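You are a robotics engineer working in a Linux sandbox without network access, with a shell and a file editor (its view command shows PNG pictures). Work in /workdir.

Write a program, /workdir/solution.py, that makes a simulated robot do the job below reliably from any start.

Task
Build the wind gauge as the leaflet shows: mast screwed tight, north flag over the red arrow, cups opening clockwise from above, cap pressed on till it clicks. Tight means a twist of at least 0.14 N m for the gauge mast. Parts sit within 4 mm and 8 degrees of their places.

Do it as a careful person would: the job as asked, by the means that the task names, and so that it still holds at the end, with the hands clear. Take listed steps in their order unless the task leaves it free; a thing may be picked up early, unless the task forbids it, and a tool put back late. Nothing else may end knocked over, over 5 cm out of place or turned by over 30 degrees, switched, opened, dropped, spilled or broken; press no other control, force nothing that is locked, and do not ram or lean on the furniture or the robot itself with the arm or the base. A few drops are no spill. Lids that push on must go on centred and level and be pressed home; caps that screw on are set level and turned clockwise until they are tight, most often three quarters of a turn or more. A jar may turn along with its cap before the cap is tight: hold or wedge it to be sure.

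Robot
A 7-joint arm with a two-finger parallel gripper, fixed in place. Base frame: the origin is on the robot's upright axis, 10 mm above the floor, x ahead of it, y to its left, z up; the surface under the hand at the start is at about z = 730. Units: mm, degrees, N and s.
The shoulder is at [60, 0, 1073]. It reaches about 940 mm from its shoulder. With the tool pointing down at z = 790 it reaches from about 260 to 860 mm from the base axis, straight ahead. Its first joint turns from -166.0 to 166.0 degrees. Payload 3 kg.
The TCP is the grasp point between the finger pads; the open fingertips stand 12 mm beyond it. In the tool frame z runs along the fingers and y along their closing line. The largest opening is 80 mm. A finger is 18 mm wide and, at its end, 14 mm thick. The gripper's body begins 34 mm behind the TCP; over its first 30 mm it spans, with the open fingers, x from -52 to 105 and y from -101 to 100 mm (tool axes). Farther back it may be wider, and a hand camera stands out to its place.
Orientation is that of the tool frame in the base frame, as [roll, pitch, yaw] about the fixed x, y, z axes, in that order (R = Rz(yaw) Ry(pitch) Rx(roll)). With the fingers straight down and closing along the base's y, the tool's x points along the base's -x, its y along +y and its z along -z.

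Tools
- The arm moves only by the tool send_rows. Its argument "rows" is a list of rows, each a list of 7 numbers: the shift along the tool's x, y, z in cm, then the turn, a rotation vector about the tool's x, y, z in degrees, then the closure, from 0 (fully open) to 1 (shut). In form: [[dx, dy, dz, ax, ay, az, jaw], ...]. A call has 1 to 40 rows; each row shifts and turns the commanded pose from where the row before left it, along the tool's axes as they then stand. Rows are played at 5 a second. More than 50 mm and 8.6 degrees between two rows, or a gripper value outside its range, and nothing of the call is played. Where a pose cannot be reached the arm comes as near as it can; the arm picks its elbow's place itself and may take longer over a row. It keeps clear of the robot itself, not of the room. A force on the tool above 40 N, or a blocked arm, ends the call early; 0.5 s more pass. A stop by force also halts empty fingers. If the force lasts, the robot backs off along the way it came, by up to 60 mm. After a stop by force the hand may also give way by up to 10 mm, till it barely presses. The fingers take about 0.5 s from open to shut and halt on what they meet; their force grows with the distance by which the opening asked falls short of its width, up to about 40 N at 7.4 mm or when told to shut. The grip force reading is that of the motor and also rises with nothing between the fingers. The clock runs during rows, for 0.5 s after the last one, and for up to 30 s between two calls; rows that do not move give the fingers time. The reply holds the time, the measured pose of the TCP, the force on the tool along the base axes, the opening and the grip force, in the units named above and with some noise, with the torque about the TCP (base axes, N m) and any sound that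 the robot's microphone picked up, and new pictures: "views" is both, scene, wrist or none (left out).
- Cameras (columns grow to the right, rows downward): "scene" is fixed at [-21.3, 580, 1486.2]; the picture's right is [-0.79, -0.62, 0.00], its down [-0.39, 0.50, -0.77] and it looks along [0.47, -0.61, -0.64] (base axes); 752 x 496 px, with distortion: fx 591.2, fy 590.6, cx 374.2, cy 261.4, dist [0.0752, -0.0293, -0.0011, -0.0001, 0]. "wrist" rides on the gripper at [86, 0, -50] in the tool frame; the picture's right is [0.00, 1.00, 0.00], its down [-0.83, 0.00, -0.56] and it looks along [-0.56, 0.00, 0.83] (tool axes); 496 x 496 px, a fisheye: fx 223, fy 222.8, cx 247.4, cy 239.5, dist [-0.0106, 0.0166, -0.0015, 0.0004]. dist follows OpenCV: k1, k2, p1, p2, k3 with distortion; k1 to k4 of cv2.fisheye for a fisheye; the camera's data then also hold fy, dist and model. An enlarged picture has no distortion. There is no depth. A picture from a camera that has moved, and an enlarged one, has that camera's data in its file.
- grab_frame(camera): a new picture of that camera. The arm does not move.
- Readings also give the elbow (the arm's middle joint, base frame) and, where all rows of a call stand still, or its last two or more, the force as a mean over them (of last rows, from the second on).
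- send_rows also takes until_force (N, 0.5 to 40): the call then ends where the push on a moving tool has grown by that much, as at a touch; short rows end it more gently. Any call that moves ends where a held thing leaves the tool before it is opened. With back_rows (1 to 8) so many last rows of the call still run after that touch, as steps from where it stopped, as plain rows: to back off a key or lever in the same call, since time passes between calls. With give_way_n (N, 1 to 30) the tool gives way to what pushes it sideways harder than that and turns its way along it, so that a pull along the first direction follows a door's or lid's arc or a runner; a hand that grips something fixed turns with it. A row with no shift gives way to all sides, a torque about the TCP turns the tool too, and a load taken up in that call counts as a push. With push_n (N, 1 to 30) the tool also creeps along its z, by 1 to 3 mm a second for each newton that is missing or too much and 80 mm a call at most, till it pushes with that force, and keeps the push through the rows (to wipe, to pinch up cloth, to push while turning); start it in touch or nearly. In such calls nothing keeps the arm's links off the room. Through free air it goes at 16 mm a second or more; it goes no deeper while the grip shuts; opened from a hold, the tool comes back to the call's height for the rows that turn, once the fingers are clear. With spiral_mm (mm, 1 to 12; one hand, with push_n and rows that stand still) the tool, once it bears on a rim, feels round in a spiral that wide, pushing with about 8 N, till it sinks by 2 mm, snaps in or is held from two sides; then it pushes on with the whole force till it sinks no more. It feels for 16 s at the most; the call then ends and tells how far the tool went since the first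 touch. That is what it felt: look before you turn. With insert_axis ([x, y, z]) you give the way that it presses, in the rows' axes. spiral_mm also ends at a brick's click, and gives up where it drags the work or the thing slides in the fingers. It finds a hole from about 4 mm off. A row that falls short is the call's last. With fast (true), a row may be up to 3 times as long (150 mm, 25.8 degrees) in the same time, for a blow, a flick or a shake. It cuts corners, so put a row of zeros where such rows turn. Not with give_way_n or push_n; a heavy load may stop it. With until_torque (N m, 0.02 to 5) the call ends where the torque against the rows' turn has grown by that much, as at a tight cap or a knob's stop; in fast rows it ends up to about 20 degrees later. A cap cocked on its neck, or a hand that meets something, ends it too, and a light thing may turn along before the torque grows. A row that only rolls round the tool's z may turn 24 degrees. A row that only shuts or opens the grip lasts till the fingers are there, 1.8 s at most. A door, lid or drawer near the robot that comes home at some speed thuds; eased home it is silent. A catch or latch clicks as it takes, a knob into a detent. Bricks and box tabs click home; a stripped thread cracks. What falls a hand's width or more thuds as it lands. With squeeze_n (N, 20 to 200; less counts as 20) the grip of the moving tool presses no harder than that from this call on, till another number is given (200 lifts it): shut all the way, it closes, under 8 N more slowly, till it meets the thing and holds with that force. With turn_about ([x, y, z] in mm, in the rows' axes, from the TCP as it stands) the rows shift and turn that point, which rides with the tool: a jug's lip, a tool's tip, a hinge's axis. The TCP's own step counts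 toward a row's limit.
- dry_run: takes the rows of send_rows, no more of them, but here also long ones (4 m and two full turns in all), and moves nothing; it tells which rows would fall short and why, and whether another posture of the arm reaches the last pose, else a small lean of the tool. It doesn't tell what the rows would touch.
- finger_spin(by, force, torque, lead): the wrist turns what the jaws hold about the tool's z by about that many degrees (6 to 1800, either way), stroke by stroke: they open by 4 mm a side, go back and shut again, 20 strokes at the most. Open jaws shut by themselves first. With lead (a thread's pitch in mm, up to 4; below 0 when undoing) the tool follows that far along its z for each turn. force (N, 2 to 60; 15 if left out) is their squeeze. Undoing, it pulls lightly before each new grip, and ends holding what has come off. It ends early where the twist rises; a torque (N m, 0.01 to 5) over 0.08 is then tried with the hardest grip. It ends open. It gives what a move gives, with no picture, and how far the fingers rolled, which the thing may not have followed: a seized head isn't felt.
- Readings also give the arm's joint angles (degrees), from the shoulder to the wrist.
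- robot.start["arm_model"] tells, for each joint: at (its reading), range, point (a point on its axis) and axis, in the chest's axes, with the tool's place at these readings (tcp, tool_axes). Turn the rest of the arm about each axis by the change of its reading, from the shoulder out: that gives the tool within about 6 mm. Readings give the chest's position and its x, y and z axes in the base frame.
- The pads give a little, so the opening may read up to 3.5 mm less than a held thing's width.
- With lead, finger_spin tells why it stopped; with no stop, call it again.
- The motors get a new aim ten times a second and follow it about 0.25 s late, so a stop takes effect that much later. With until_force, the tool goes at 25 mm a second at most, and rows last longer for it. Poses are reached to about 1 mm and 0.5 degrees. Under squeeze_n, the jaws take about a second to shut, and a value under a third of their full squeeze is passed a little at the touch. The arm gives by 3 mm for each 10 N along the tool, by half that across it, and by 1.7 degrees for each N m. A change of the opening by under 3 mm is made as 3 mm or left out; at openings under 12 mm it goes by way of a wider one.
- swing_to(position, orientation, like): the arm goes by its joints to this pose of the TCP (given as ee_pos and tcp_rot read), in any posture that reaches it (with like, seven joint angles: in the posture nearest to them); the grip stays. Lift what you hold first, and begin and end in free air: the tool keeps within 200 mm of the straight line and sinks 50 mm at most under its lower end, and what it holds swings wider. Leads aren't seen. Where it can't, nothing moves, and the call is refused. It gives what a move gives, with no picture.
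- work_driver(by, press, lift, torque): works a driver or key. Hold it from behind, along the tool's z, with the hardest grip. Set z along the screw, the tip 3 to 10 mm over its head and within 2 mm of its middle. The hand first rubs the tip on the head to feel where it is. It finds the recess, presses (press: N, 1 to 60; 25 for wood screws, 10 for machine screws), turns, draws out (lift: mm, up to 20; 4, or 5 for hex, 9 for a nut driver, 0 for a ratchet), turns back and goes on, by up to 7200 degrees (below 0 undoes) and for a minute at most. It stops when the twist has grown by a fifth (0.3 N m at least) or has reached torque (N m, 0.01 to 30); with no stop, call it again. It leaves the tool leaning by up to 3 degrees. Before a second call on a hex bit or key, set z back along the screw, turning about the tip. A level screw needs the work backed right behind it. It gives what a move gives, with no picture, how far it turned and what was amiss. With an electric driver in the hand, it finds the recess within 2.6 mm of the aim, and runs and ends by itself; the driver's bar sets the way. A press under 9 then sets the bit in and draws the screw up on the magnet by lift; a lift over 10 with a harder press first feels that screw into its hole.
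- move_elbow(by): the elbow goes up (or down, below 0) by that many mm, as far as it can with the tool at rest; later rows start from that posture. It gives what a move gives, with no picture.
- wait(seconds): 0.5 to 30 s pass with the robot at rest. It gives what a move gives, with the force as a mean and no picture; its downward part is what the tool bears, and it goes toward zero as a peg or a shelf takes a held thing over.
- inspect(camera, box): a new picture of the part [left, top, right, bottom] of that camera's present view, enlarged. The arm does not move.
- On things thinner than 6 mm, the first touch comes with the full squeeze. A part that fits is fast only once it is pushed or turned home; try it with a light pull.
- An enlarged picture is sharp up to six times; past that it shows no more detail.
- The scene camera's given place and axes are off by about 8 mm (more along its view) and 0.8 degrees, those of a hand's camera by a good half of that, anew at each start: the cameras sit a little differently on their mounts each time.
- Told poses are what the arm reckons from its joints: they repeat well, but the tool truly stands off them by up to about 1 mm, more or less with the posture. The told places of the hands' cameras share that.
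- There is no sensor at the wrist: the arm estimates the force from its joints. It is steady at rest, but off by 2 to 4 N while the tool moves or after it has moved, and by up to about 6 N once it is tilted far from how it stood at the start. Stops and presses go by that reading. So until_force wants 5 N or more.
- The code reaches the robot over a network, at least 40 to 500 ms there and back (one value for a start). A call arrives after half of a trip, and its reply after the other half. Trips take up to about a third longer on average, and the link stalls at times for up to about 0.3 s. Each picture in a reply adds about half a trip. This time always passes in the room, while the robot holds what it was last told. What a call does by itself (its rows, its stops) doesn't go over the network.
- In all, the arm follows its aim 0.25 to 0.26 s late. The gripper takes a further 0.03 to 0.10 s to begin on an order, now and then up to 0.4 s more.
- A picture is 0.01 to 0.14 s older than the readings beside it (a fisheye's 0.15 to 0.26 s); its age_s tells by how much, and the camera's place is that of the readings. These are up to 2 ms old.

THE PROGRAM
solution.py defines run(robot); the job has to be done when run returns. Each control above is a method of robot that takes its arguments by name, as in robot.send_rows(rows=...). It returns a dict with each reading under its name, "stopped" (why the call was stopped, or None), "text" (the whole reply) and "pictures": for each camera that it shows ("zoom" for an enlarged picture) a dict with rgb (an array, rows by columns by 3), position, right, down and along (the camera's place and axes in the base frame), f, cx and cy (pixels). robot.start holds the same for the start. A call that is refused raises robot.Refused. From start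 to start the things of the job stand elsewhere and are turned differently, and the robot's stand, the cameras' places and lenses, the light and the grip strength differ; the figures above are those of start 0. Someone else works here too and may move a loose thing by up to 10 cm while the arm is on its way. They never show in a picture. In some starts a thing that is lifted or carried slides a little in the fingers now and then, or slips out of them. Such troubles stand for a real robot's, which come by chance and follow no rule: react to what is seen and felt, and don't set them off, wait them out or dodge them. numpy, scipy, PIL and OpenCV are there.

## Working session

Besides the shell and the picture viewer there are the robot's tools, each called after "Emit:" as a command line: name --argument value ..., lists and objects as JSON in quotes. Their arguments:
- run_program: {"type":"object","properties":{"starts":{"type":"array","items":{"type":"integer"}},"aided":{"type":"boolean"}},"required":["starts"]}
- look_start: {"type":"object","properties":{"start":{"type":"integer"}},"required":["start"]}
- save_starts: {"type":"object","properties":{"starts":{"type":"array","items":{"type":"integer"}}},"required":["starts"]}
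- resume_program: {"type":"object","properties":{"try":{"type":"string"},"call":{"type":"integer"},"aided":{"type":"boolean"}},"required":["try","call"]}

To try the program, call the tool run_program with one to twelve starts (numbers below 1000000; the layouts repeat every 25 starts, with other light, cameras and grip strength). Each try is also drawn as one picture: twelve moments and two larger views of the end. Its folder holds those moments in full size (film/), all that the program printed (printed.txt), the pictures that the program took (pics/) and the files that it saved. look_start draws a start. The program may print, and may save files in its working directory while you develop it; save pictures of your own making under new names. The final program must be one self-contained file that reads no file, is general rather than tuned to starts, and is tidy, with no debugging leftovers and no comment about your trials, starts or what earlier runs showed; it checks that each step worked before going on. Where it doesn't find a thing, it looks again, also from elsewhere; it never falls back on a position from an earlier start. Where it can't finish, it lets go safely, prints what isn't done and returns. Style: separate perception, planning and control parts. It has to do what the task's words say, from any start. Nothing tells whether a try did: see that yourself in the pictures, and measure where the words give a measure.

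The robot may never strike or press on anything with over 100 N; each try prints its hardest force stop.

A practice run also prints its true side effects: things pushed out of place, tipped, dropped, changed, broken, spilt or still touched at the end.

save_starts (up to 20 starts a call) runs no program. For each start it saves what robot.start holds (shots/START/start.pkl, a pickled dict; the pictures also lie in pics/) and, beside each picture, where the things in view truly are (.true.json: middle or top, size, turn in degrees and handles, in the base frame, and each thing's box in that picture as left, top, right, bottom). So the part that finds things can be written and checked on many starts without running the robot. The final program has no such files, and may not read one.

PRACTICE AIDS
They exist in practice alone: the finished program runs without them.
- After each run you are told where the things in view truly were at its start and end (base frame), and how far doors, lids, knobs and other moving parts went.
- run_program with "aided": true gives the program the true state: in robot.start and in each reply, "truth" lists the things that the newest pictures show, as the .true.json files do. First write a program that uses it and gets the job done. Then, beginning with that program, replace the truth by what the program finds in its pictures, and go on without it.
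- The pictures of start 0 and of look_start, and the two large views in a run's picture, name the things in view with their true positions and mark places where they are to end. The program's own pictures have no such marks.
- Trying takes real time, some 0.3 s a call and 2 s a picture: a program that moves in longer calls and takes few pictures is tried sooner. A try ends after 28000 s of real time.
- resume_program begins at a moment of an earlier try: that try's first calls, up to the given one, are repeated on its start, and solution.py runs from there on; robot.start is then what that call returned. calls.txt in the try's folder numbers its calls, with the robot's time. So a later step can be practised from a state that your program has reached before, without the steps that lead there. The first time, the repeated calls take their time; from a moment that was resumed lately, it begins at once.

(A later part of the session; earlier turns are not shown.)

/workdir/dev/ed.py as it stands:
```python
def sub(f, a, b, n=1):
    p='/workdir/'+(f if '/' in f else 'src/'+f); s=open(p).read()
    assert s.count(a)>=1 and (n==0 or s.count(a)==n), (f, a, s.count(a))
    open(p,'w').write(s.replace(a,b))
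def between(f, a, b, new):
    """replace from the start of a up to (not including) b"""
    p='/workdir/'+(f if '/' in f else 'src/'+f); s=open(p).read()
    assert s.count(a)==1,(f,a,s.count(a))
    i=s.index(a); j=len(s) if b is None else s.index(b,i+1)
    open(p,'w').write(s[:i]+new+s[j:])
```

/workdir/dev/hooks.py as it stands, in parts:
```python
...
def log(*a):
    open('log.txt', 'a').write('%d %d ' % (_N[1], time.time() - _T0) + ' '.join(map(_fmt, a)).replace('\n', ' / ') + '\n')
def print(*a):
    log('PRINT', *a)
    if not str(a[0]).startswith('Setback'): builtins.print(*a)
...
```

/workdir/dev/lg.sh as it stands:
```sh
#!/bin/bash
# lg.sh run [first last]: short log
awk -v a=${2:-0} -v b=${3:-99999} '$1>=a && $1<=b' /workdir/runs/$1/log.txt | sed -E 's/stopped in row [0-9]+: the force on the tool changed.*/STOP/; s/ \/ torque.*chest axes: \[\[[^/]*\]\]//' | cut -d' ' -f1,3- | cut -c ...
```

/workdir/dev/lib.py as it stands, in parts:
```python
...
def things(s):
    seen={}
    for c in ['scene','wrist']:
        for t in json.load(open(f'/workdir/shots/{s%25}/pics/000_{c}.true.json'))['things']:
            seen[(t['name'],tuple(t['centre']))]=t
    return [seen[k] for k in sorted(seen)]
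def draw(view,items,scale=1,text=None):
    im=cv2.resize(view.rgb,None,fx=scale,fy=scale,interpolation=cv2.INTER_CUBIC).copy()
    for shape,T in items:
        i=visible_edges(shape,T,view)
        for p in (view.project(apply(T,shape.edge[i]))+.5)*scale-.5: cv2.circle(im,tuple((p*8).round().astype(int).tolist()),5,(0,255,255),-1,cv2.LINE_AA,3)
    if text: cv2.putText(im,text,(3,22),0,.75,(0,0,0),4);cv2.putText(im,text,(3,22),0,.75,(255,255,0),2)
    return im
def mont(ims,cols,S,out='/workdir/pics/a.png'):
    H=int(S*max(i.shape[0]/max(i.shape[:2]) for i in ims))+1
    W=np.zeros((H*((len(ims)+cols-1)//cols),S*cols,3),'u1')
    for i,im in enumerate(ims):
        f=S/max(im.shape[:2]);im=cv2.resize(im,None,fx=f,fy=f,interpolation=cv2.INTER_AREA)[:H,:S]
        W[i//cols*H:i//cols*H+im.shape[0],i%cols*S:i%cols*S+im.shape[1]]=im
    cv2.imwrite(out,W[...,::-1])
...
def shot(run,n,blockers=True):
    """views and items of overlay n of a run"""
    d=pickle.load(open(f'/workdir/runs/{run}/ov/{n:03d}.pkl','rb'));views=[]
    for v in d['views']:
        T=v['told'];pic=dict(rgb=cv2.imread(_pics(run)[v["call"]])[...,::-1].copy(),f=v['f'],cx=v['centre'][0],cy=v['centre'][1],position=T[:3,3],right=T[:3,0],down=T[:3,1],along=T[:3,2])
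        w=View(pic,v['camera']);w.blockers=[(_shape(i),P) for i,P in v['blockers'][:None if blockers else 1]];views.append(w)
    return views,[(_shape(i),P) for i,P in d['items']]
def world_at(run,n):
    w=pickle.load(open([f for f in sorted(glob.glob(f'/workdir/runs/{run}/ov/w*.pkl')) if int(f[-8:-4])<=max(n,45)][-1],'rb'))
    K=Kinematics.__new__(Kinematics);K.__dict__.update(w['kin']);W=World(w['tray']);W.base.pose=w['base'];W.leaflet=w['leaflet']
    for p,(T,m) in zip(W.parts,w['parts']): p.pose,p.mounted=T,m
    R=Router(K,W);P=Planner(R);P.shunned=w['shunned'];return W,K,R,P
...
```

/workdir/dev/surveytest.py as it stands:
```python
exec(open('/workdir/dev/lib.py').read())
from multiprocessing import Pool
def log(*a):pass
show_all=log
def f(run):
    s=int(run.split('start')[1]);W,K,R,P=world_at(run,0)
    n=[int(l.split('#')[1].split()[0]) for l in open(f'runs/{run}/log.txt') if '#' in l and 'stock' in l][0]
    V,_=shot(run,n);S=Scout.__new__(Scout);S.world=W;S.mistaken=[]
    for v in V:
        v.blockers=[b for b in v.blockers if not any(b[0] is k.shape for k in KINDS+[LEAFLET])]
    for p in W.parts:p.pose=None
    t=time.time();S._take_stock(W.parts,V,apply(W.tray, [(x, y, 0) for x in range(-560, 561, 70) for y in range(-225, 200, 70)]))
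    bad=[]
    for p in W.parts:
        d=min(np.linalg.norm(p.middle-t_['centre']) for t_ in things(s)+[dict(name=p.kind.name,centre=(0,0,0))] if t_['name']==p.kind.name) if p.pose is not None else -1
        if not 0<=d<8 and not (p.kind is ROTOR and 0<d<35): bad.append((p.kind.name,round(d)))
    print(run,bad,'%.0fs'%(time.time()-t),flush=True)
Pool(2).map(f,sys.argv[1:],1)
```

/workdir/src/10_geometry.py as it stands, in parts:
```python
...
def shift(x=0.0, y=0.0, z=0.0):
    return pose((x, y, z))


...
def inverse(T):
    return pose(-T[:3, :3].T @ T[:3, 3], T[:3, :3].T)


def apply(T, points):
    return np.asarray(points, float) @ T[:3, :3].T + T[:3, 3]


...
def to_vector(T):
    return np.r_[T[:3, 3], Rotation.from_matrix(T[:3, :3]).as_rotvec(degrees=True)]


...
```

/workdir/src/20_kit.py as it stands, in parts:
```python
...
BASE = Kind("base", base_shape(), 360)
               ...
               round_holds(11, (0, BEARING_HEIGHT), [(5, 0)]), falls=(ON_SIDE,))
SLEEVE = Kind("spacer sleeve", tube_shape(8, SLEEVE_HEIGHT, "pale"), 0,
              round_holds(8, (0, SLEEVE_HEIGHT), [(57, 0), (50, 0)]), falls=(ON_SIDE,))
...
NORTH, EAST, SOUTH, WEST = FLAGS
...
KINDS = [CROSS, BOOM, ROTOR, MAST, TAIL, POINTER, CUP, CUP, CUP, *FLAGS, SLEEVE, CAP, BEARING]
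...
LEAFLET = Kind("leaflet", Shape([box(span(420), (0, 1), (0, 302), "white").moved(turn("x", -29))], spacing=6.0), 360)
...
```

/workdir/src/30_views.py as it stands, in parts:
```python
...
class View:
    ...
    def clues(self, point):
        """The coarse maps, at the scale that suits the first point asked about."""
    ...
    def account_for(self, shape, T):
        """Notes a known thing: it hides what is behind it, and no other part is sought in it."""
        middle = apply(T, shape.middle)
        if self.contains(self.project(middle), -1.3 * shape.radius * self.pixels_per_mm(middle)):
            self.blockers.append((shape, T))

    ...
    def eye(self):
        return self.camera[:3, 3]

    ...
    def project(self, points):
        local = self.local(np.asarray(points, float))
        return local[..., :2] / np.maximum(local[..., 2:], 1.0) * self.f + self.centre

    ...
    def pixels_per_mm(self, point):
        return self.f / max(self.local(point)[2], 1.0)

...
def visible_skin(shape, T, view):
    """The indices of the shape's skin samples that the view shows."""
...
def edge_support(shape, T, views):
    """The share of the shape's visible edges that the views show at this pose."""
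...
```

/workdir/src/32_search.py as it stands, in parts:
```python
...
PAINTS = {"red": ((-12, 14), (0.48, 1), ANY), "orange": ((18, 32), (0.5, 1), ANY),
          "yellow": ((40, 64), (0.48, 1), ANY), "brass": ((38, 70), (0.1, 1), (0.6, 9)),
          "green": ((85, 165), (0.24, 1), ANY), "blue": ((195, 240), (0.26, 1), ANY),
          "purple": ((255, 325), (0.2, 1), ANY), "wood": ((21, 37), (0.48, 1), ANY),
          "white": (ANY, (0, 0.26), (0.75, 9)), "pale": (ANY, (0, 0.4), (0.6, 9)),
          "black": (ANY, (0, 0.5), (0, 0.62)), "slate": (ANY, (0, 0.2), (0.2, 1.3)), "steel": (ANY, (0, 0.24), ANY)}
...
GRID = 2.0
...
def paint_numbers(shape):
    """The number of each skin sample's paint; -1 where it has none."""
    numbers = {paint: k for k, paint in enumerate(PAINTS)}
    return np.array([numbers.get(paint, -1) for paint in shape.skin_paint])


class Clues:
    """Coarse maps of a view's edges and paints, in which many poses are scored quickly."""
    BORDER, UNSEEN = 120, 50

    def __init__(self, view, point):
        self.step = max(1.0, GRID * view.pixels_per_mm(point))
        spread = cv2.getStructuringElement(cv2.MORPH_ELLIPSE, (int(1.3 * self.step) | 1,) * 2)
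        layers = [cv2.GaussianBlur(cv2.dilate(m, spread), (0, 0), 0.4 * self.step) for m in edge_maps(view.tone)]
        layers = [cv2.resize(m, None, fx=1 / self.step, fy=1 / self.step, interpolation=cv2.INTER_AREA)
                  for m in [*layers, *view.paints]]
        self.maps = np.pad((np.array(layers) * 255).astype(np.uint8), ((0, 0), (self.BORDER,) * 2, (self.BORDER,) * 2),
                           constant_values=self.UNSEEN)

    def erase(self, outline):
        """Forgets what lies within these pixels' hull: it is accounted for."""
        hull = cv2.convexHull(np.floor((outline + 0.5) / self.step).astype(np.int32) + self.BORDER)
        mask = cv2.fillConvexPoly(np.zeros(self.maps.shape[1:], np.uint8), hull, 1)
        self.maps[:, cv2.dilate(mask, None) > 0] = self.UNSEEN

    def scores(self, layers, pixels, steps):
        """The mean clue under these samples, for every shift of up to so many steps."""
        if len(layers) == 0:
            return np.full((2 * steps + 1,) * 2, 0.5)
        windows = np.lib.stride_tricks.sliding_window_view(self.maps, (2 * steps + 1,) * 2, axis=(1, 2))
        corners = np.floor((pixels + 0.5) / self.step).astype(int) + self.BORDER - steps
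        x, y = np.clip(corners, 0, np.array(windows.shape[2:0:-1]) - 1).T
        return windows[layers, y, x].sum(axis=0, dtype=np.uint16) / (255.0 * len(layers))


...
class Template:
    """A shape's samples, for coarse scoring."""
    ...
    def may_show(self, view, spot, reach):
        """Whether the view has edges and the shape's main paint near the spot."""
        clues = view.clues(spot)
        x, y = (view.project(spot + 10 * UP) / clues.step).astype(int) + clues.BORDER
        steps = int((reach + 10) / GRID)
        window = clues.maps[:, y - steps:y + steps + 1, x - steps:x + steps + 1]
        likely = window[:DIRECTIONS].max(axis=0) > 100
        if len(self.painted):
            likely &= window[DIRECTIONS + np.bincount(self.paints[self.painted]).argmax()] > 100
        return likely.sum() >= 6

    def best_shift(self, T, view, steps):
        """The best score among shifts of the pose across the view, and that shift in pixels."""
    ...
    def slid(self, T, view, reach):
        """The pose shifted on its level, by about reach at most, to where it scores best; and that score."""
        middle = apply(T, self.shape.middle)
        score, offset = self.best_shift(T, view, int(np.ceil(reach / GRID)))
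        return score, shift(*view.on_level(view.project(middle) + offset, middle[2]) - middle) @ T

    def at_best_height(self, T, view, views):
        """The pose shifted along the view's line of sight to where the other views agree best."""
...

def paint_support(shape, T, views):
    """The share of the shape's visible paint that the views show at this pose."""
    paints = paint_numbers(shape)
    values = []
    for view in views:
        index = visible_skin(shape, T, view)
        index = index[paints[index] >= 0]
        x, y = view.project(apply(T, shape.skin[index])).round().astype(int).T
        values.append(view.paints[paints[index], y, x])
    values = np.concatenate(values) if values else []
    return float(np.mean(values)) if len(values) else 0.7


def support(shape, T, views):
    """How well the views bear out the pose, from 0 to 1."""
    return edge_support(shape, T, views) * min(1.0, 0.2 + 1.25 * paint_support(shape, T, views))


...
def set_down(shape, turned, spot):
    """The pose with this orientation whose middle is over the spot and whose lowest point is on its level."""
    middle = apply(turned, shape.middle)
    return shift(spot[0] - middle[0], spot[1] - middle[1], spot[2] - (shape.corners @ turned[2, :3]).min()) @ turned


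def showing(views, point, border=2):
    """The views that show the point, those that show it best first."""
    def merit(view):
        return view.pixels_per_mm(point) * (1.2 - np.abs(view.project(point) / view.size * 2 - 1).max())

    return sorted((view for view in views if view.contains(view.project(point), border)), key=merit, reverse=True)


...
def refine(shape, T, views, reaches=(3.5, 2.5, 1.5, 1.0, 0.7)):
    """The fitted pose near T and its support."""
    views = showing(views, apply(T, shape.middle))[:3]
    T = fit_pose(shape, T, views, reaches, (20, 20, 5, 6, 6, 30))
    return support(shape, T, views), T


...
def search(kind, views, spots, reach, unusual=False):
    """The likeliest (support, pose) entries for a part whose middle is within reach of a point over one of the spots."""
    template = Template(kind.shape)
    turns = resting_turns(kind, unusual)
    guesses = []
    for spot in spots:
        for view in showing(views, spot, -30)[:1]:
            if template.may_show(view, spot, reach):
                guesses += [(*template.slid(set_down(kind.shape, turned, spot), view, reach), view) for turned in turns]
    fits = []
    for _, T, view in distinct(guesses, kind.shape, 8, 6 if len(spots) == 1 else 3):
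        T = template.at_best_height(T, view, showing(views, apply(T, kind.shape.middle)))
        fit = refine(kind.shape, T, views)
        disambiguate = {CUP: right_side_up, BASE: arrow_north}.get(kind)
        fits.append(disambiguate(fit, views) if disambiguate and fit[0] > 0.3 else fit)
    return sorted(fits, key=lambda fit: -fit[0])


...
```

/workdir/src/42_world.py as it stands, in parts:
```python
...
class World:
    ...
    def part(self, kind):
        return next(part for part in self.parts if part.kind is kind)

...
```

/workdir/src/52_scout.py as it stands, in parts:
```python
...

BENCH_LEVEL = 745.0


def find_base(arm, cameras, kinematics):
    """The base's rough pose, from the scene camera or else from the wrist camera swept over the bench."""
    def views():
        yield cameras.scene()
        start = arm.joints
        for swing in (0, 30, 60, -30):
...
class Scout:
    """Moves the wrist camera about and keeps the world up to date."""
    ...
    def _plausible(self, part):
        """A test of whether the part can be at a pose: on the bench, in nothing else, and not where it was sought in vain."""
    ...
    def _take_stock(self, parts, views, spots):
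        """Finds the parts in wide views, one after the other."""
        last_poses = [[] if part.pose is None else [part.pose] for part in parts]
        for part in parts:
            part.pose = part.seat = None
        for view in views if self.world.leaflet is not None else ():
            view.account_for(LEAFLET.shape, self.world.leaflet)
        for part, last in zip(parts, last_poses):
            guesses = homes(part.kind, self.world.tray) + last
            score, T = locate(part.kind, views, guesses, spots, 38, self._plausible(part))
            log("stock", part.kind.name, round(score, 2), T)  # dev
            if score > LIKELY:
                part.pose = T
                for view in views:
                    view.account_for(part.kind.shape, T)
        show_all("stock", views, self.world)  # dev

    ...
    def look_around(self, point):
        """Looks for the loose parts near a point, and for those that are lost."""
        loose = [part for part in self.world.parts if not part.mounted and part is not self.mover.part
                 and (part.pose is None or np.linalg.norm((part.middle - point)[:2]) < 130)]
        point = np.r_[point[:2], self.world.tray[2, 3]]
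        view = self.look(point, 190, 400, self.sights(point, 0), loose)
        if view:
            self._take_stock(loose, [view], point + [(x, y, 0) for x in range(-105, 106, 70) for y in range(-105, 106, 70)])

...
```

```bash
cd /workdir && cat > /tmp/sl.py <<'E'
exec(open('/workdir/dev/lib.py').read())
ims=[]
for run in ['018_start8','018_start3','018_start0','018_start1','018_start11','018_start4']:
    s=int(run.split('start')[1]);W,K,R,P=world_at(run,0)
    n=[int(l.split('#')[1].split()[0]) for l in open(f'runs/{run}/log.txt') if '#' in l and 'stock' in l][0]
    V,_=shot(run,n)
    for v in V: v.blockers=[b for b in v.blockers if not any(b[0] is k.shape for k in KINDS+[LEAFLET])]
    t=[t for t in things(s) if t['name']=='spacer sleeve'][0]
    T=shift(*t['centre'])@shift(z=-29)
    sc,T=refine(SLEEVE.shape,T,V)
    vs=showing(V,apply(T,SLEEVE.shape.middle))
    tp=Template(SLEEVE.shape)
    spots=apply(W.tray, [(x, y, 0) for x in range(-560, 561, 70) for y in range(-225, 200, 70)])
    sp=spots[np.argmin(np.linalg.norm((spots-T[:3,3])[:,:2],axis=1))]
    v=showing(V,sp,-30)[0]
    print(run,t['centre'],apply(inverse(W.tray),T[:3,3]),'%.2f edge %.2f paint %.2f'%(sc,edge_support(SLEEVE.shape,T,vs),paint_support(SLEEVE.shape,T,vs)),'may',tp.may_show(v,sp,38),'coarse',tp.best_shift(T,v,0)[0],tp.slid(set_down(SLEEVE.shape,np.eye(4),sp),v,38)[0],to_vector(inverse(T)@tp.slid(set_down(SLEEVE.shape,np.eye(4),sp),v,38)[1])[:3])
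    print('   ',[(round(a,2),apply(inverse(W.tray),b[:3,3]).round()) for a,b in search(SLEEVE,V,spots,38)[:4]])
    for v in vs[:2]:
        p=v.project(apply(T,SLEEVE.shape.middle)).astype(int)
        im=np.pad(v.rgb,((60,60),(60,60),(0,0)))[p[1]:p[1]+120,p[0]:p[0]+120]
        ims.append(cv2.resize(im,None,fx=2,fy=2,interpolation=cv2.INTER_CUBIC))
mont(ims,6,240)
E
python3 /tmp/sl.py
```

```text
018_start8 [514.0, 591.0, 769.0] [-42.74 151.78  -9.95] 0.82 edge 0.82 paint 0.98 may True coarse 0.8014705112233116 0.6449409153228439 [-6.38  0.05  9.99]
    [(0.82, array([-43., 152., -11.])), (0.38, array([435., -55.,  18.])), (0.36, array([190., -19., -15.])), (0.34, array([402.,   1., -14.]))]
018_start3 [464.0, 422.0, 774.0] [  36.07 -103.74   -1.21] 0.76 edge 0.76 paint 0.82 may True coarse 0.7866253364090734 0.45464214812484705 [-1.09 -9.01  1.17]
    [(0.56, array([  36., -104.,    7.])), (0.42, array([-34., 227.,  -0.])), (0.41, array([-421.,   68.,  -15.])), (0.29, array([-338.,  -45.,   -9.]))]
018_start0 [503.0, -13.0, 768.0] [-89.99 -84.4   -1.18] 0.73 edge 0.71 paint 0.99 may True coarse 0.6068663101604278 0.7007005347593582 [-0.73  2.84  1.18]
    [(0.72, array([-90., -84.,  -1.])), (0.41, array([-453.,   49.,  -15.])), (0.38, array([-86., 225., -10.])), (0.37, array([ 0., -3.,  6.]))]
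018_start1 [313.0, 425.0, 784.0] [ -96.66 -139.74   -0.98] 0.75 edge 0.75 paint 0.98 may True coarse 0.8104721269181718 0.7963452744975238 [-1.53  1.05  0.99]
    [(0.76, array([ -97., -140.,    0.])), (0.42, array([-439.,   50.,    4.])), (0.37, array([328.,   8., -14.])), (0.36, array([-1., -3.,  8.]))]
018_start11 [387.0, 349.0, 782.0] [-41.7  -92.13  -0.74] 0.70 edge 0.72 paint 0.98 may True coarse 0.8034274404949145 0.741918492887351 [ 0.83 -0.91  0.75]
    [(0.7, array([-42., -92.,  -1.])), (0.49, array([-312.,  -19.,  -14.])), (0.45, array([ 279., -104.,   18.])), (0.37, array([-388.,   45.,  -14.]))]
018_start4 [530.0, 20.0, 772.0] [-92.78 -17.46  -0.18] 0.73 edge 0.73 paint 1.00 may True coarse 0.7198320051728356 0.9051973017370941 [-3.1  -1.57  0.24]
    [(0.71, array([0., 1., 7.])), (0.7, array([-98., -19.,   8.])), (0.46, array([-314.,  235.,    0.])), (0.45, array([366., 220.,   0.]))]
```

View /workdir/pics/a.png

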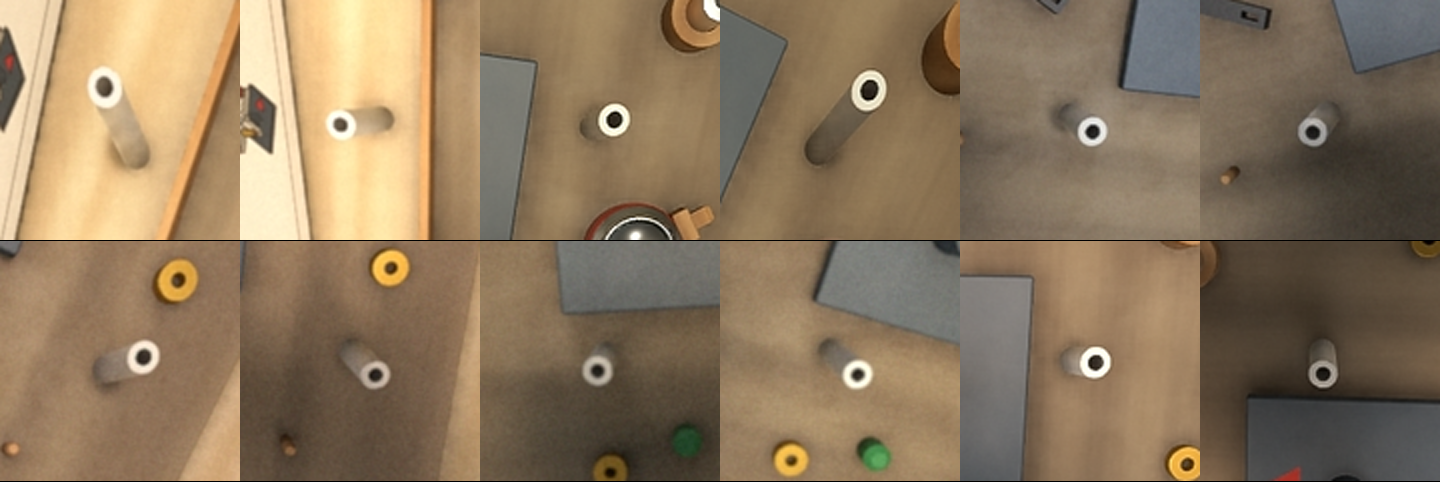

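```bash
cd /workdir && python3 - <<'E'
exec(open('dev/ed.py').read())
sub('32_search.py',"""        T = template.at_best_height(T, view, showing(views, apply(T, kind.shape.middle)))
""","""        T = template.slid(T, view, 12)[1]
        T = template.at_best_height(T, view, showing(views, apply(T, kind.shape.middle)))
""")
E
sed -i 's/^def log(\*a):pass/def log(*a):\n    if os.environ.get("V") and a[0]=="stock" and len(a)==4 and os.environ["V"] in a[1]: print(a[1],a[2],None if a[3] is None else to_vector(a[3]).round())/' dev/surveytest.py
V=sleeve python3 dev/surveytest.py 018_start8 018_start3 018_start0 018_start1 018_start11 018_start4
```

```text
spacer sleeve 0.76 [464. 422. 743.  -0.  -0.  -4.]
018_start3 [('wind cup', 20)] 16s
spacer sleeve 0.43 [810. 356. 744.  63. -78. -78.]
018_start8 [('east flag', 230), ('south flag', 175), ('west flag', 13), ('spacer sleeve', 353)] 24s
spacer sleeve 0.75 [314. 426. 753.   0.  -0.   3.]
018_start1 [('wind cup', 17)] 17s
spacer sleeve 0.69 [386. 350. 752.   0.   0.   0.]
018_start11 [] 20s
spacer sleeve 0.72 [503. -13. 739.   0.  -0.   4.]
018_start0 [] 89s
spacer sleeve 0.71 [529.  20. 742.   0.  -0.  -0.]
018_start4 [('compass cross', -1), ('vane boom', 66), ('vane pointer', 563), ('wind cup', -1), ('north flag', 339), ('south flag', -1), ('west flag', 9)] 77s
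```

```bash
cd /workdir && cat > /tmp/sl.py <<'E'
exec(open('/workdir/dev/lib.py').read())
run='018_start8'
W,K,R,P=world_at(run,0)
print(to_vector(inverse(W.tray)@W.leaflet))
for t in things(8): print(t['name'],apply(inverse(W.tray),t['centre']).round(),t.get('yaw'))
n=[int(l.split('#')[1].split()[0]) for l in open(f'runs/{run}/log.txt') if '#' in l and 'stock' in l][0]
V,_=shot(run,n)
V0,_=shot(run,n-1)
mont([draw(v,[(LEAFLET.shape,W.leaflet)]) for v in V+V0],3,480)
E
python3 /tmp/sl.py; grep stock runs/018_start8/log.txt | head -17
```

```text
[ -7.05 210.48  -9.    -0.     0.     5.04]
brass bearing [ -17. -169.    5.] 23.0
compass cross [-377.   -8.    7.] 154.0
east flag [ 44. 106.  27.] 88.0
gauge mast [ 100. -150.   83.] -45.0
mast cap [-130. -147.   10.] 30.0
north flag [325.  15.   6.] -176.0
south flag [249.   3.   6.] 50.0
spacer sleeve [-43. 151.  20.] 119.0
three-armed rotor [-175.   37.    9.] -45.0
vane boom [-380. -144.    9.] 136.0
vane pointer [ 345. -145.   29.] -45.0
vane tail [ 232. -145.   32.] -45.0
west flag [433. -56.   4.] 46.0
wind cup [188.   6.  11.] -44.0
wind cup [490. -88.   2.] -99.0
wind cup [398.   7.  11.] -175.0
37 41 stock compass cross 0.81 [165 715 748 0 0 64]
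37 41 stock vane boom 0.80 [67 621 747 0 0 136]
37 45 stock three-armed rotor 0.73 [328 592 748 0 0 45]
37 45 stock gauge mast 0.83 [403 277 750 -0 0 -47]
37 47 stock vane tail 0.72 [484 203 763 1 2 -45]
37 48 stock vane pointer 0.72 [569 118 762 0 0 -46]
37 56 stock wind cup 0.74 [696 49 751 -64 76 -76]
37 65 stock wind cup 0.72 [594 344 758 85 -34 -34]
37 76 stock wind cup 0.70 [727 150 758 5 -125 -125]
37 78 stock north flag 0.79 [679 220 756 5 -136 -114]
37 80 stock east flag 0.62 [545 496 761 -2 -1 87]
37 83 stock south flag 0.79 [606 289 756 93 43 36]
37 84 stock west flag 0.55 [702 110 752 -3 2 48]
37 88 stock spacer sleeve 0.43 [622 587 754 85 35 35]
37 89 stock mast cap 0.88 [243 441 748 -0 0 -3]
37 90 stock brass bearing 0.83 [306 347 748 0 -0 0]
37 90 #3 stock
```

View /workdir/pics/a.png

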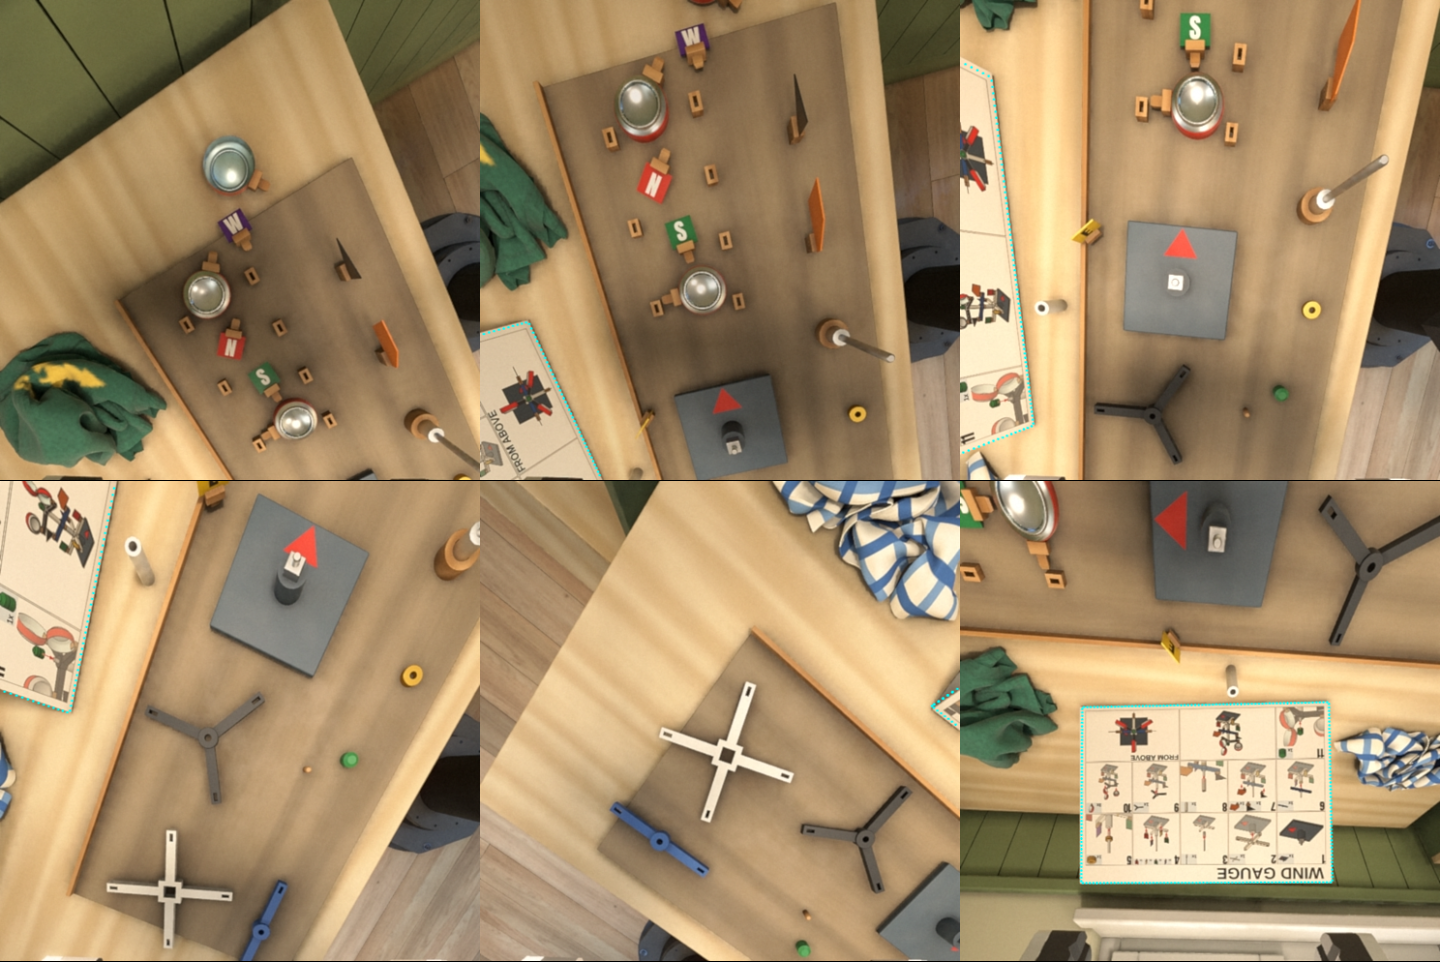

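```bash
cd /workdir && cat > /tmp/sl.py <<'E'
exec(open('/workdir/dev/lib.py').read())
run='018_start8'
def log(*a): print(a[1],a[2],None if a[3] is None else to_vector(inverse(W.tray)@a[3]).round())
def show_all(*a):pass
W,K,R,P=world_at(run,0)
n=[int(l.split('#')[1].split()[0]) for l in open(f'runs/{run}/log.txt') if '#' in l and 'stock' in l][0]
V,_=shot(run,n);S=Scout.__new__(Scout);S.world=W;S.mistaken=[]
for v in V:
    v.blockers=[b for b in v.blockers if not any(b[0] is k.shape for k in KINDS+[LEAFLET])]
for p in W.parts:p.pose=None
S._take_stock(W.parts,V,apply(W.tray, [(x, y, 0) for x in range(-560, 561, 70) for y in range(-225, 200, 70)]))
print([v._clues.step for v in V])
mont([cv2.cvtColor(v.clues(None).maps[:8].max(0),cv2.COLOR_GRAY2RGB) for v in V],3,480)
E
python3 /tmp/sl.py
```

```text
compass cross 0.81 [-378.   -8.   -1.    0.    0.  109.]
vane boom 0.8 [-380. -144.   -2.   -0.   -0. -179.]
three-armed rotor 0.73 [-175.   20.   -1.   -0.    0.   90.]
gauge mast 0.83 [ 100. -150.    1.   -0.    0.   -2.]
vane tail 0.72 [ 211. -144.   14.    0.    3.   -0.]
vane pointer 0.72 [ 330. -144.   13.    0.    0.   -1.]
wind cup 0.74 [ 469. -103.    2.  -82.   43.  -43.]
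wind cup 0.72 [188.  33.   9.  90.   1.   1.]
wind cup 0.7 [419. -10.   9.  45. -98. -98.]
north flag 0.79 [ 336.    6.    7.   49. -108.  -90.]
east flag 0.55 [236.   2.   7.  74.  81.  68.]
south flag 0.43 [345. 155.  -1.  19. -14.   5.]
west flag 0.55 [430. -56.   3.  -4.   0.  93.]
spacer sleeve 0.43 [332. 194.  -5.  82. -45. -45.]
mast cap 0.88 [-129. -147.   -1.   -0.    0.   41.]
brass bearing 0.83 [ -17. -169.   -1.    0.    0.   42.]
[np.float64(1.6871527920835514), np.float64(1.6566824107979996), np.float64(1.5652219556728069), np.float64(1.504955839509866), np.float64(1.5939958518020019)]
```

View /workdir/pics/a.png

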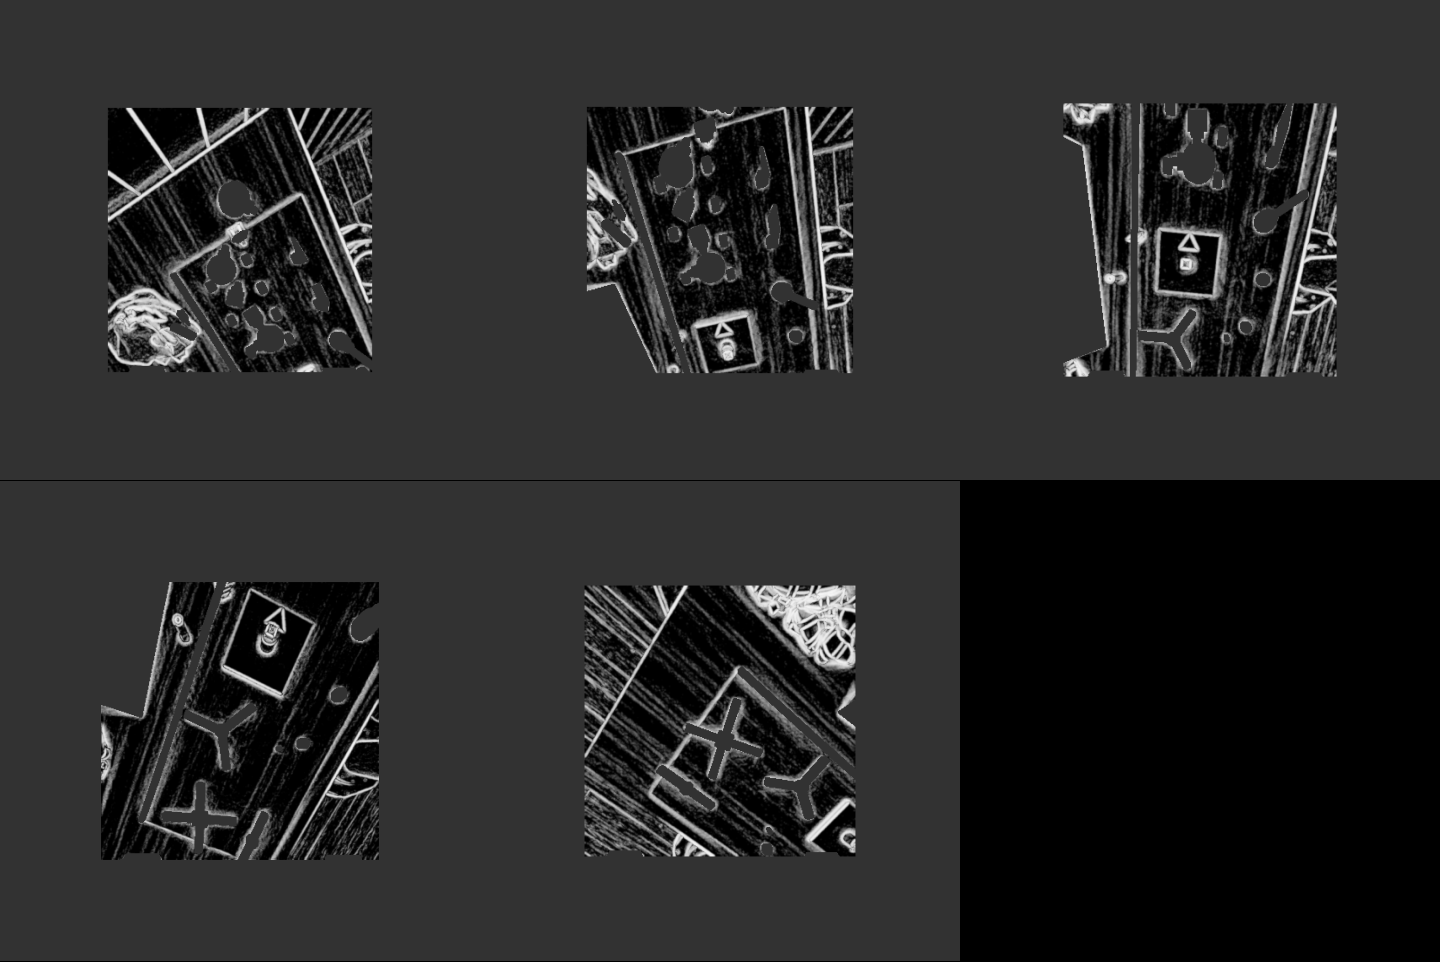

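```bash
cd /workdir && cat > /tmp/sl.py <<'E'
exec(open('/workdir/dev/lib.py').read())
run='018_start8'
W,K,R,P=world_at(run,0)
n=[int(l.split('#')[1].split()[0]) for l in open(f'runs/{run}/log.txt') if '#' in l and 'stock' in l][0]
V,_=shot(run,n)
for v in V:
    v.blockers=[b for b in v.blockers if not any(b[0] is k.shape for k in [SLEEVE,EAST,LEAFLET])]
    v.account_for(LEAFLET.shape,W.leaflet)
spots=apply(W.tray, [(x, y, 0) for x in range(-560, 561, 70) for y in range(-225, 200, 70)])
d0=distinct
def distinct(*a):
    r=d0(a[0],a[1],14,a[3])
    for s,T,v in r: print('   ',round(s,2),to_vector(inverse(W.tray)@T).round(),V.index(v))
    return r[:a[2]]
for k in SLEEVE,EAST:
    print([(round(a,2),apply(inverse(W.tray),b[:3,3]).round()) for a,b in search(k,V,spots,38)[:4]])
E
python3 /tmp/sl.py
```

```text
    0.66 [-1. -4.  0.  0.  0. 45.] 2
    0.5 [-349.  230.    0.    0.    0.   45.] 4
    0.46 [432. 204.   0.   0.   0.  45.] 0
    0.43 [441. -45.   0.   0.   0.  45.] 0
    0.4 [-416.  228.    0.    0.    0.   45.] 4
    0.38 [-334. -255.    0.    0.    0.   45.] 4
    0.34 [443. -58.   0.   0.   0.  45.] 0
    0.32 [-430.   95.    0.    0.    0.   45.] 4
    0.3 [303. 199.  -0.   0.   0.  45.] 0
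    0.3 [-50. 142.   0.   0.   0.  45.] 3
    0.3 [-445.   51.    0.    0.    0.   45.] 4
    0.28 [-361.   16.    0.    0.    0.   45.] 4
    0.26 [297. 194.   0.   0.   0.  45.] 1
    0.26 [-448. -175.    0.    0.    0.   45.] 4
[(0.63, array([ 0.,  1., 13.])), (0.42, array([-351.,  233.,    0.])), (0.36, array([435., 203.,   0.])), (0.33, array([440., -54.,  17.]))]
    0.4 [445. 209.  13.   0.   0.  86.] 0
    0.35 [ 375.  197.   13.   -0.   -0. -151.] 0
    0.33 [ 45. 104.  13.   0.   0. 135.] 2
    0.32 [443.  92.  13.   0.   0.  78.] 0
    0.31 [412. 261.   8.  98. -25. -21.] 0
    0.29 [401. 225.  13.   0.   0. 168.] 0
    0.29 [ 346. -252.    8.   86.   60.   50.] 1
    0.28 [447. 202.  13.   0.   0.  53.] 0
    0.28 [398. 228.   8.  23. 127. 106.] 0
    0.26 [382. 203.  13.   0.   0.  45.] 0
    0.26 [442.  93.  13.   0.   0. 111.] 0
    0.26 [397. 161.  13.   0.   0.  45.] 0
    0.24 [372. 150.  13.   0.   0.  45.] 0
    0.23 [ 409.  158.   13.   -0.   -0. -159.] 0
[(0.45, array([ 43., 101.,  18.])), (0.37, array([399., 226.,  13.])), (0.3, array([374., 185.,  31.])), (0.25, array([416., 273.,   8.]))]
```

```bash
cd /workdir && python3 - <<'E'
exec(open('dev/ed.py').read())
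sub('32_search.py',"""        score, offset = self.best_shift(T, view, int(np.ceil(reach / GRID)))
""","""        score, offset = self.best_shift(T, view, view.clues(middle).steps(reach * view.pixels_per_mm(middle)))
""")
sub('32_search.py',"""        steps = int((reach + 10) / GRID)
""","""        steps = clues.steps((reach + 10) * view.pixels_per_mm(spot))
""")
sub('32_search.py',"""    def erase(self, outline):""","""    def steps(self, pixels):
        return min(int(np.ceil(pixels / self.step)), self.BORDER - 40)

    def erase(self, outline):""")
between('32_search.py',"def paint_support","def support",'''def paint_support(shape, T, views):
    """The share of the shape's visible paint that the views show at this pose; its main paint has to show, too."""
    paints = paint_numbers(shape)
    numbers, values = [], []
    for view in views:
        index = visible_skin(shape, T, view)
        index = index[paints[index] >= 0]
        x, y = view.project(apply(T, shape.skin[index])).round().astype(int).T
        numbers.extend(paints[index])
        values.extend(view.paints[paints[index], y, x])
    if not values:
        return 0.7
    main = np.array(values)[np.equal(numbers, main_paint(paints))]
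    return float(min(np.mean(values), np.mean(main) + 0.1 if len(main) >= 20 else 1))


''')
sub('32_search.py','''class Clues:''','''def main_paint(numbers):
    return np.bincount(numbers[numbers >= 0]).argmax()


class Clues:''')
sub('32_search.py',"np.bincount(self.paints[self.painted]).argmax()","main_paint(self.paints)")
between('32_search.py',"""    for _, T, view in distinct(guesses, kind.shape, 8""","""        disambiguate =""","""    for _, T, view in distinct(guesses, kind.shape, *((8, 6) if len(spots) == 1 else (14, 3))):
        near = showing(views, apply(T, kind.shape.middle))
        starts = [template.at_best_height(P, view, near) for P in (T, template.slid(T, view, 12)[1])]
        fit = max((refine(kind.shape, P, views) for P in starts), key=lambda entry: entry[0])
""")
sub('52_scout.py',"spots, 38, self._plausible(part))","spots, 0.72 * SPOT_SPACING, self._plausible(part))")
sub('52_scout.py',"[(x, y, 0) for x in range(-560, 561, 70) for y in range(-225, 200, 70)]","grid_of_spots(580, 225)")
sub('52_scout.py',"point + [(x, y, 0) for x in range(-105, 106, 70) for y in range(-105, 106, 70)]","point + grid_of_spots(125, 125)")
sub('52_scout.py','''BENCH_LEVEL = 745.0
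''','''BENCH_LEVEL = 745.0
SPOT_SPACING = 50


def grid_of_spots(half_length, half_width):
    return np.array([(x, y, 0) for x in range(-half_length, half_length + 1, SPOT_SPACING)
                     for y in range(-half_width, half_width + 1, SPOT_SPACING)])
''')
sub('dev/surveytest.py',"[(x, y, 0) for x in range(-560, 561, 70) for y in range(-225, 200, 70)]","grid_of_spots(580,225)")
E
python3 -c "
exec(open('/workdir/dev/lib.py').read())
for k in set(KINDS)|{BASE}:
    n=paint_numbers(k.shape)
    if (n>=0).any(): print(k.name,list(PAINTS)[main_paint(n)])
"
V=a python3 dev/surveytest.py 018_start8 | cat;  python3 dev/surveytest.py 018_start3 018_start0 018_start1 018_start11; ls dev
```

```text
mast cap green
west flag purple
vane tail orange
brass bearing brass
wind cup steel
compass cross white
three-armed rotor black
vane pointer black
south flag green
east flag yellow
spacer sleeve pale
north flag red
base slate
vane boom blue
compass cross 0.81 [165. 715. 748.   0.   0.  64.]
vane boom 0.8 [ 67. 621. 747.   0.   0. 136.]
three-armed rotor 0.73 [328. 592. 748.   0.   0.  45.]
gauge mast 0.83 [403. 277. 750.  -0.   0. -47.]
vane tail 0.72 [484. 203. 763.   1.   2. -45.]
vane pointer 0.72 [569. 118. 762.   0.   0. -46.]
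north flag 0.79 [ 679.  220.  756.    5. -136. -114.]
east flag 0.51 [887. 331. 762.   2.  -3. 156.]
south flag 0.79 [606. 289. 756.  93.  43.  36.]
west flag 0.69 [695. 116. 757. 112.  48.  27.]
spacer sleeve 0.83 [515. 591. 739.   0.  -0.   3.]
mast cap 0.88 [243. 441. 748.  -0.   0.  -4.]
brass bearing 0.83 [306. 347. 748.   0.  -0.  13.]
018_start8 [('east flag', 382)] 39s
018_start3 [] 30s
018_start1 [('wind cup', 18), ('wind cup', 16)] 31s
018_start11 [] 34s
018_start0 [] 158s
ba.py
ba2.py
ba3.py
base0.py
basetray.py
build.sh
collect.py
ed.py
hooks.py
io.sh
lay.py
lg.sh
lib.py
mont.py
pk.py
plantest.py
surveytest.py
tri.py
truth.pkl
x_lean.py
x_pos.py
x_screw.py
```

```bash
cd /workdir && cat > /tmp/sl.py <<'E'
exec(open('/workdir/dev/lib.py').read())
run='018_start8'
W,K,R,P=world_at(run,0)
n=[int(l.split('#')[1].split()[0]) for l in open(f'runs/{run}/log.txt') if '#' in l and 'stock' in l][0]
V,_=shot(run,n)
for v in V:
    v.blockers=[b for b in v.blockers if not any(b[0] is k.shape for k in [SLEEVE,EAST,LEAFLET])]
    v.account_for(LEAFLET.shape,W.leaflet)
spots=apply(W.tray, grid_of_spots(580,225))
T=W.part(EAST).pose;vs=showing(V,T[:3,3])[:3]
print(to_vector(inverse(W.tray)@T),edge_support(EAST.shape,T,vs),paint_support(EAST.shape,T,vs))
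d0=distinct
def distinct(*a):
    r=d0(a[0],a[1],14,a[3])
    for s,T,v in r: print('   ',round(s,2),to_vector(inverse(W.tray)@T).round(),V.index(v))
    return r[:a[2]]
for k in EAST,:
    print([(round(a,2),to_vector(inverse(W.tray)@b).round()) for a,b in search(k,V,spots,36)[:6]])
E
python3 /tmp/sl.py
```

```text
[ 45.53 105.54  11.82  -0.94  -2.24 132.28] 0.6204251383729159 0.885083794593811
    0.35 [-609.  101.   13.    0.    0.  143.] 4
    0.35 [ 42. 102.  13.   0.   0. 127.] 2
    0.33 [443. 207.  13.   0.   0.  86.] 0
    0.29 [ 42.  98.  13.   0.   0. 160.] 2
    0.26 [447. 213.  13.   0.   0. 102.] 0
    0.26 [447. 200.  13.   0.   0.  53.] 0
    0.26 [443.  92.  13.   0.   0.  78.] 0
    0.25 [ 360.  149.   13.   -0.   -0. -159.] 1
    0.25 [ 406.  229.   13.   -0.   -0. -151.] 0
    0.25 [ 238.  228.   13.   -0.   -0. -159.] 2
    0.24 [399. 231.   8.  23. 127. 106.] 0
    0.23 [416. 259.   8.  96. -32. -27.] 0
    0.23 [ 377.  199.   13.   -0.   -0. -143.] 0
    0.22 [414. 275.   8.  99. -18. -15.] 0
[(0.51, array([ 405.,  231.,   13.,   -3.,    2., -159.])), (0.37, array([413., 273.,   8.,  99., -17., -14.])), (0.37, array([ 43., 104.,   7.,   2.,   2., 125.])), (0.3, array([ 377.,  197.,   13.,    1.,    0., -143.])), (0.29, array([399., 232.,   8.,  21., 128., 107.])), (0.28, array([418., 266.,   7.,  94., -37., -31.]))]
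```

```bash
cd /workdir && python3 - <<'E'
exec(open('dev/ed.py').read())
sub('32_search.py',"""        starts = [template.at_best_height(P, view, near) for P in (T, template.slid(T, view, 12)[1])]
""","""        starts = [T] + [template.at_best_height(P, view, near) for P in (T, template.slid(T, view, 12)[1])]
""")
E
V=flag python3 dev/surveytest.py 018_start8 018_start0; dev/lg.sh 018_start11 | grep -E "PRINT|SOUND|PLAN|MOUNTED|spin|press" | cut -c1-150 | tail -60
```

```text
north flag 0.79 [ 679.  220.  756.    5. -136. -114.]
east flag 0.51 [887. 331. 762.   2.  -3. 156.]
south flag 0.79 [606. 289. 756.  93.  43.  36.]
west flag 0.69 [695. 116. 757. 112.  48.  27.]
018_start8 [('east flag', 382)] 43s
north flag 0.79 [ 665. -421.  747.   77.  -77.  -64.]
east flag 0.77 [ 690. -104.  748.   56.   61.   80.]
south flag 0.73 [ 550. -361.  747.   78.  -74.  -62.]
west flag 0.64 [ 727. -366.  752.    4.    4.   68.]
018_start0 [] 168s
91 PLAN gauge mast -> base h4 c1.0 +0>+0 tcp[-0 -0 147.4]
139 spin : 600.0 / strokes: 4 [0.1 1.1 -1.7]
141 spin : 600.0 / strokes: 5 [-0.6 1.4 -4.9]
143 spin : 241.0 / strokes: 4 / stopped: the twist at the wrist rose to the torque asked for [-0.5 0.8 -5.7]
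145 spin : 2.0 / strokes: 2 / stopped: the twist at the wrist rose to the torque asked for [-0.1 0.1 -5.7]
160 MOUNTED gauge mast True [0.4 0.8 0.2]
166 PLAN south flag -> compass cross h0 c5.7 -20>+80 tcp[-0 10 17.3]
212 PLAN south flag -> holder h1 c0.5 +0>+0 tcp[-0 0 33]
261 PLAN north flag -> park h0 c4.7 +0>+0 tcp[-0 9.4 22.3]
286 PLAN north flag -> compass cross h0 c2.9 +50>-49 tcp[-0 10.4 18.5]
330 MOUNTED north flag True [0.3 0 1.3]
336 PLAN west flag -> park R c3.6 +0>+0 tcp[2.4 7.1 13.6]
360 PLAN west flag -> compass cross h0 c2.0 -20>+79 tcp[0 9.7 17.3]
403 MOUNTED west flag True [0.1 -0.3 0.5]
409 PLAN east flag -> compass cross h1 c0.5 +0>+0 tcp[0 0 33.9]
452 MOUNTED east flag True [0.4 0.5 0.2]
464 PLAN south flag -> compass cross h1 c0.5 +0>+0 tcp[-0 0 33]
510 MOUNTED south flag True [0.3 -0.5 0.4]
516 PLAN brass bearing -> gauge mast h9 c2.8 +40>+40 tcp[-1.4 1.4 15.4]
563 MOUNTED brass bearing True [0.3 0.9 2.4]
569 PLAN vane boom -> gauge mast h0 c2.4 +55>+55 tcp[30.5 0 19.1]
616 MOUNTED vane boom True [0.8 1.4 0.2]
623 PLAN vane pointer -> vane boom h0 c0.5 +0>+0 tcp[1 -0 27]
667 MOUNTED vane pointer True [0.3 0.7 0.8]
673 PLAN vane tail -> vane boom h0 c0.5 +0>+4 tcp[2.8 -0 28]
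715 MOUNTED vane tail True [0.5 0.3 3.8]
721 PLAN spacer sleeve -> gauge mast h0 c1.1 -10>-10 tcp[-0.5 0 55.7]
767 MOUNTED spacer sleeve True [0.7 0.6 0.1]
773 PLAN three-armed rotor -> gauge mast h1 c1.1 +0>+0 tcp[-14 24.2 12.4]
823 MOUNTED three-armed rotor True [0.1 0.7 0.6]
829 PLAN wind cup -> three-armed rotor h7 c0.8 -16>-14 tcp[0.8 -2.2 40.9]
873 MOUNTED wind cup True [0.4 0.6 1.6]
879 PLAN wind cup -> three-armed rotor h8 c1.4 -20>+74 tcp[0.5 5.7 38.9]
962 PLAN wind cup -> three-armed rotor h6 c1.8 +10>-79 tcp[0 4.5 38.5]
1008 MOUNTED wind cup True [0.2 0.5 1]
1038 PLAN wind cup -> three-armed rotor h7 c2.2 +55>-38 tcp[0.6 -6.7 40.4]
1072 SOUND ['heard: thud']
1101 PLAN wind cup -> three-armed rotor h9 c2.1 +45>-58 tcp[1.5 -4.3 39.5]
1114 PRINT Setback: the fingers met something above the wind cup.
1122 PLAN wind cup -> three-armed rotor h8 c2.7 +60>-40 tcp[1.3 -11.8 40.3]
1131 PRINT Setback: the hand met something on its way in.
1138 PLAN wind cup -> three-armed rotor h9 c4.4 +45>-57 tcp[1.5 -4.1 39.5]
1151 PRINT Setback: the fingers met something above the wind cup.
1158 PLAN wind cup -> three-armed rotor h8 c4.9 +60>-40 tcp[1.4 -12.7 40.4]
1167 PRINT Setback: the hand met something on its way in.
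1174 PLAN wind cup -> three-armed rotor h9 c6.3 +45>-58 tcp[1.5 -4.1 39.5]
1187 PRINT Setback: the fingers met something above the wind cup.
1194 PLAN wind cup -> three-armed rotor h8 c6.8 +60>-40 tcp[1.4 -12.2 40.4]
1205 PRINT Setback: the hand met something on its way in.
1212 PLAN wind cup -> three-armed rotor h9 c8.4 +45>-59 tcp[1.5 -4.1 39.5]
1225 PRINT Setback: the fingers met something above the wind cup.
1232 PLAN wind cup -> three-armed rotor h8 c8.9 +60>-39 tcp[1.4 -12.6 40.4]
1241 PRINT Setback: the hand met something on its way in.
1248 PLAN wind cup -> three-armed rotor h9 c10.3 +45>-58 tcp[1.5 -4.1 39.5]
1261 PRINT Setback: the fingers met something above the wind cup.
1268 PLAN wind cup -> three-armed rotor h8 c10.8 +60>-42 tcp[1.4 -12 40.4]
1277 PRINT Setback: the hand met something on its way in.
1284 PLAN wind cup -> three-armed rotor h9 c12.3 +45>-59 tcp[1.5 -4.1 39.5]
1297 PRINT Setback: the fingers met something above the wind cup.
1298 PRINT Not done: wind cup, mast cap.
```

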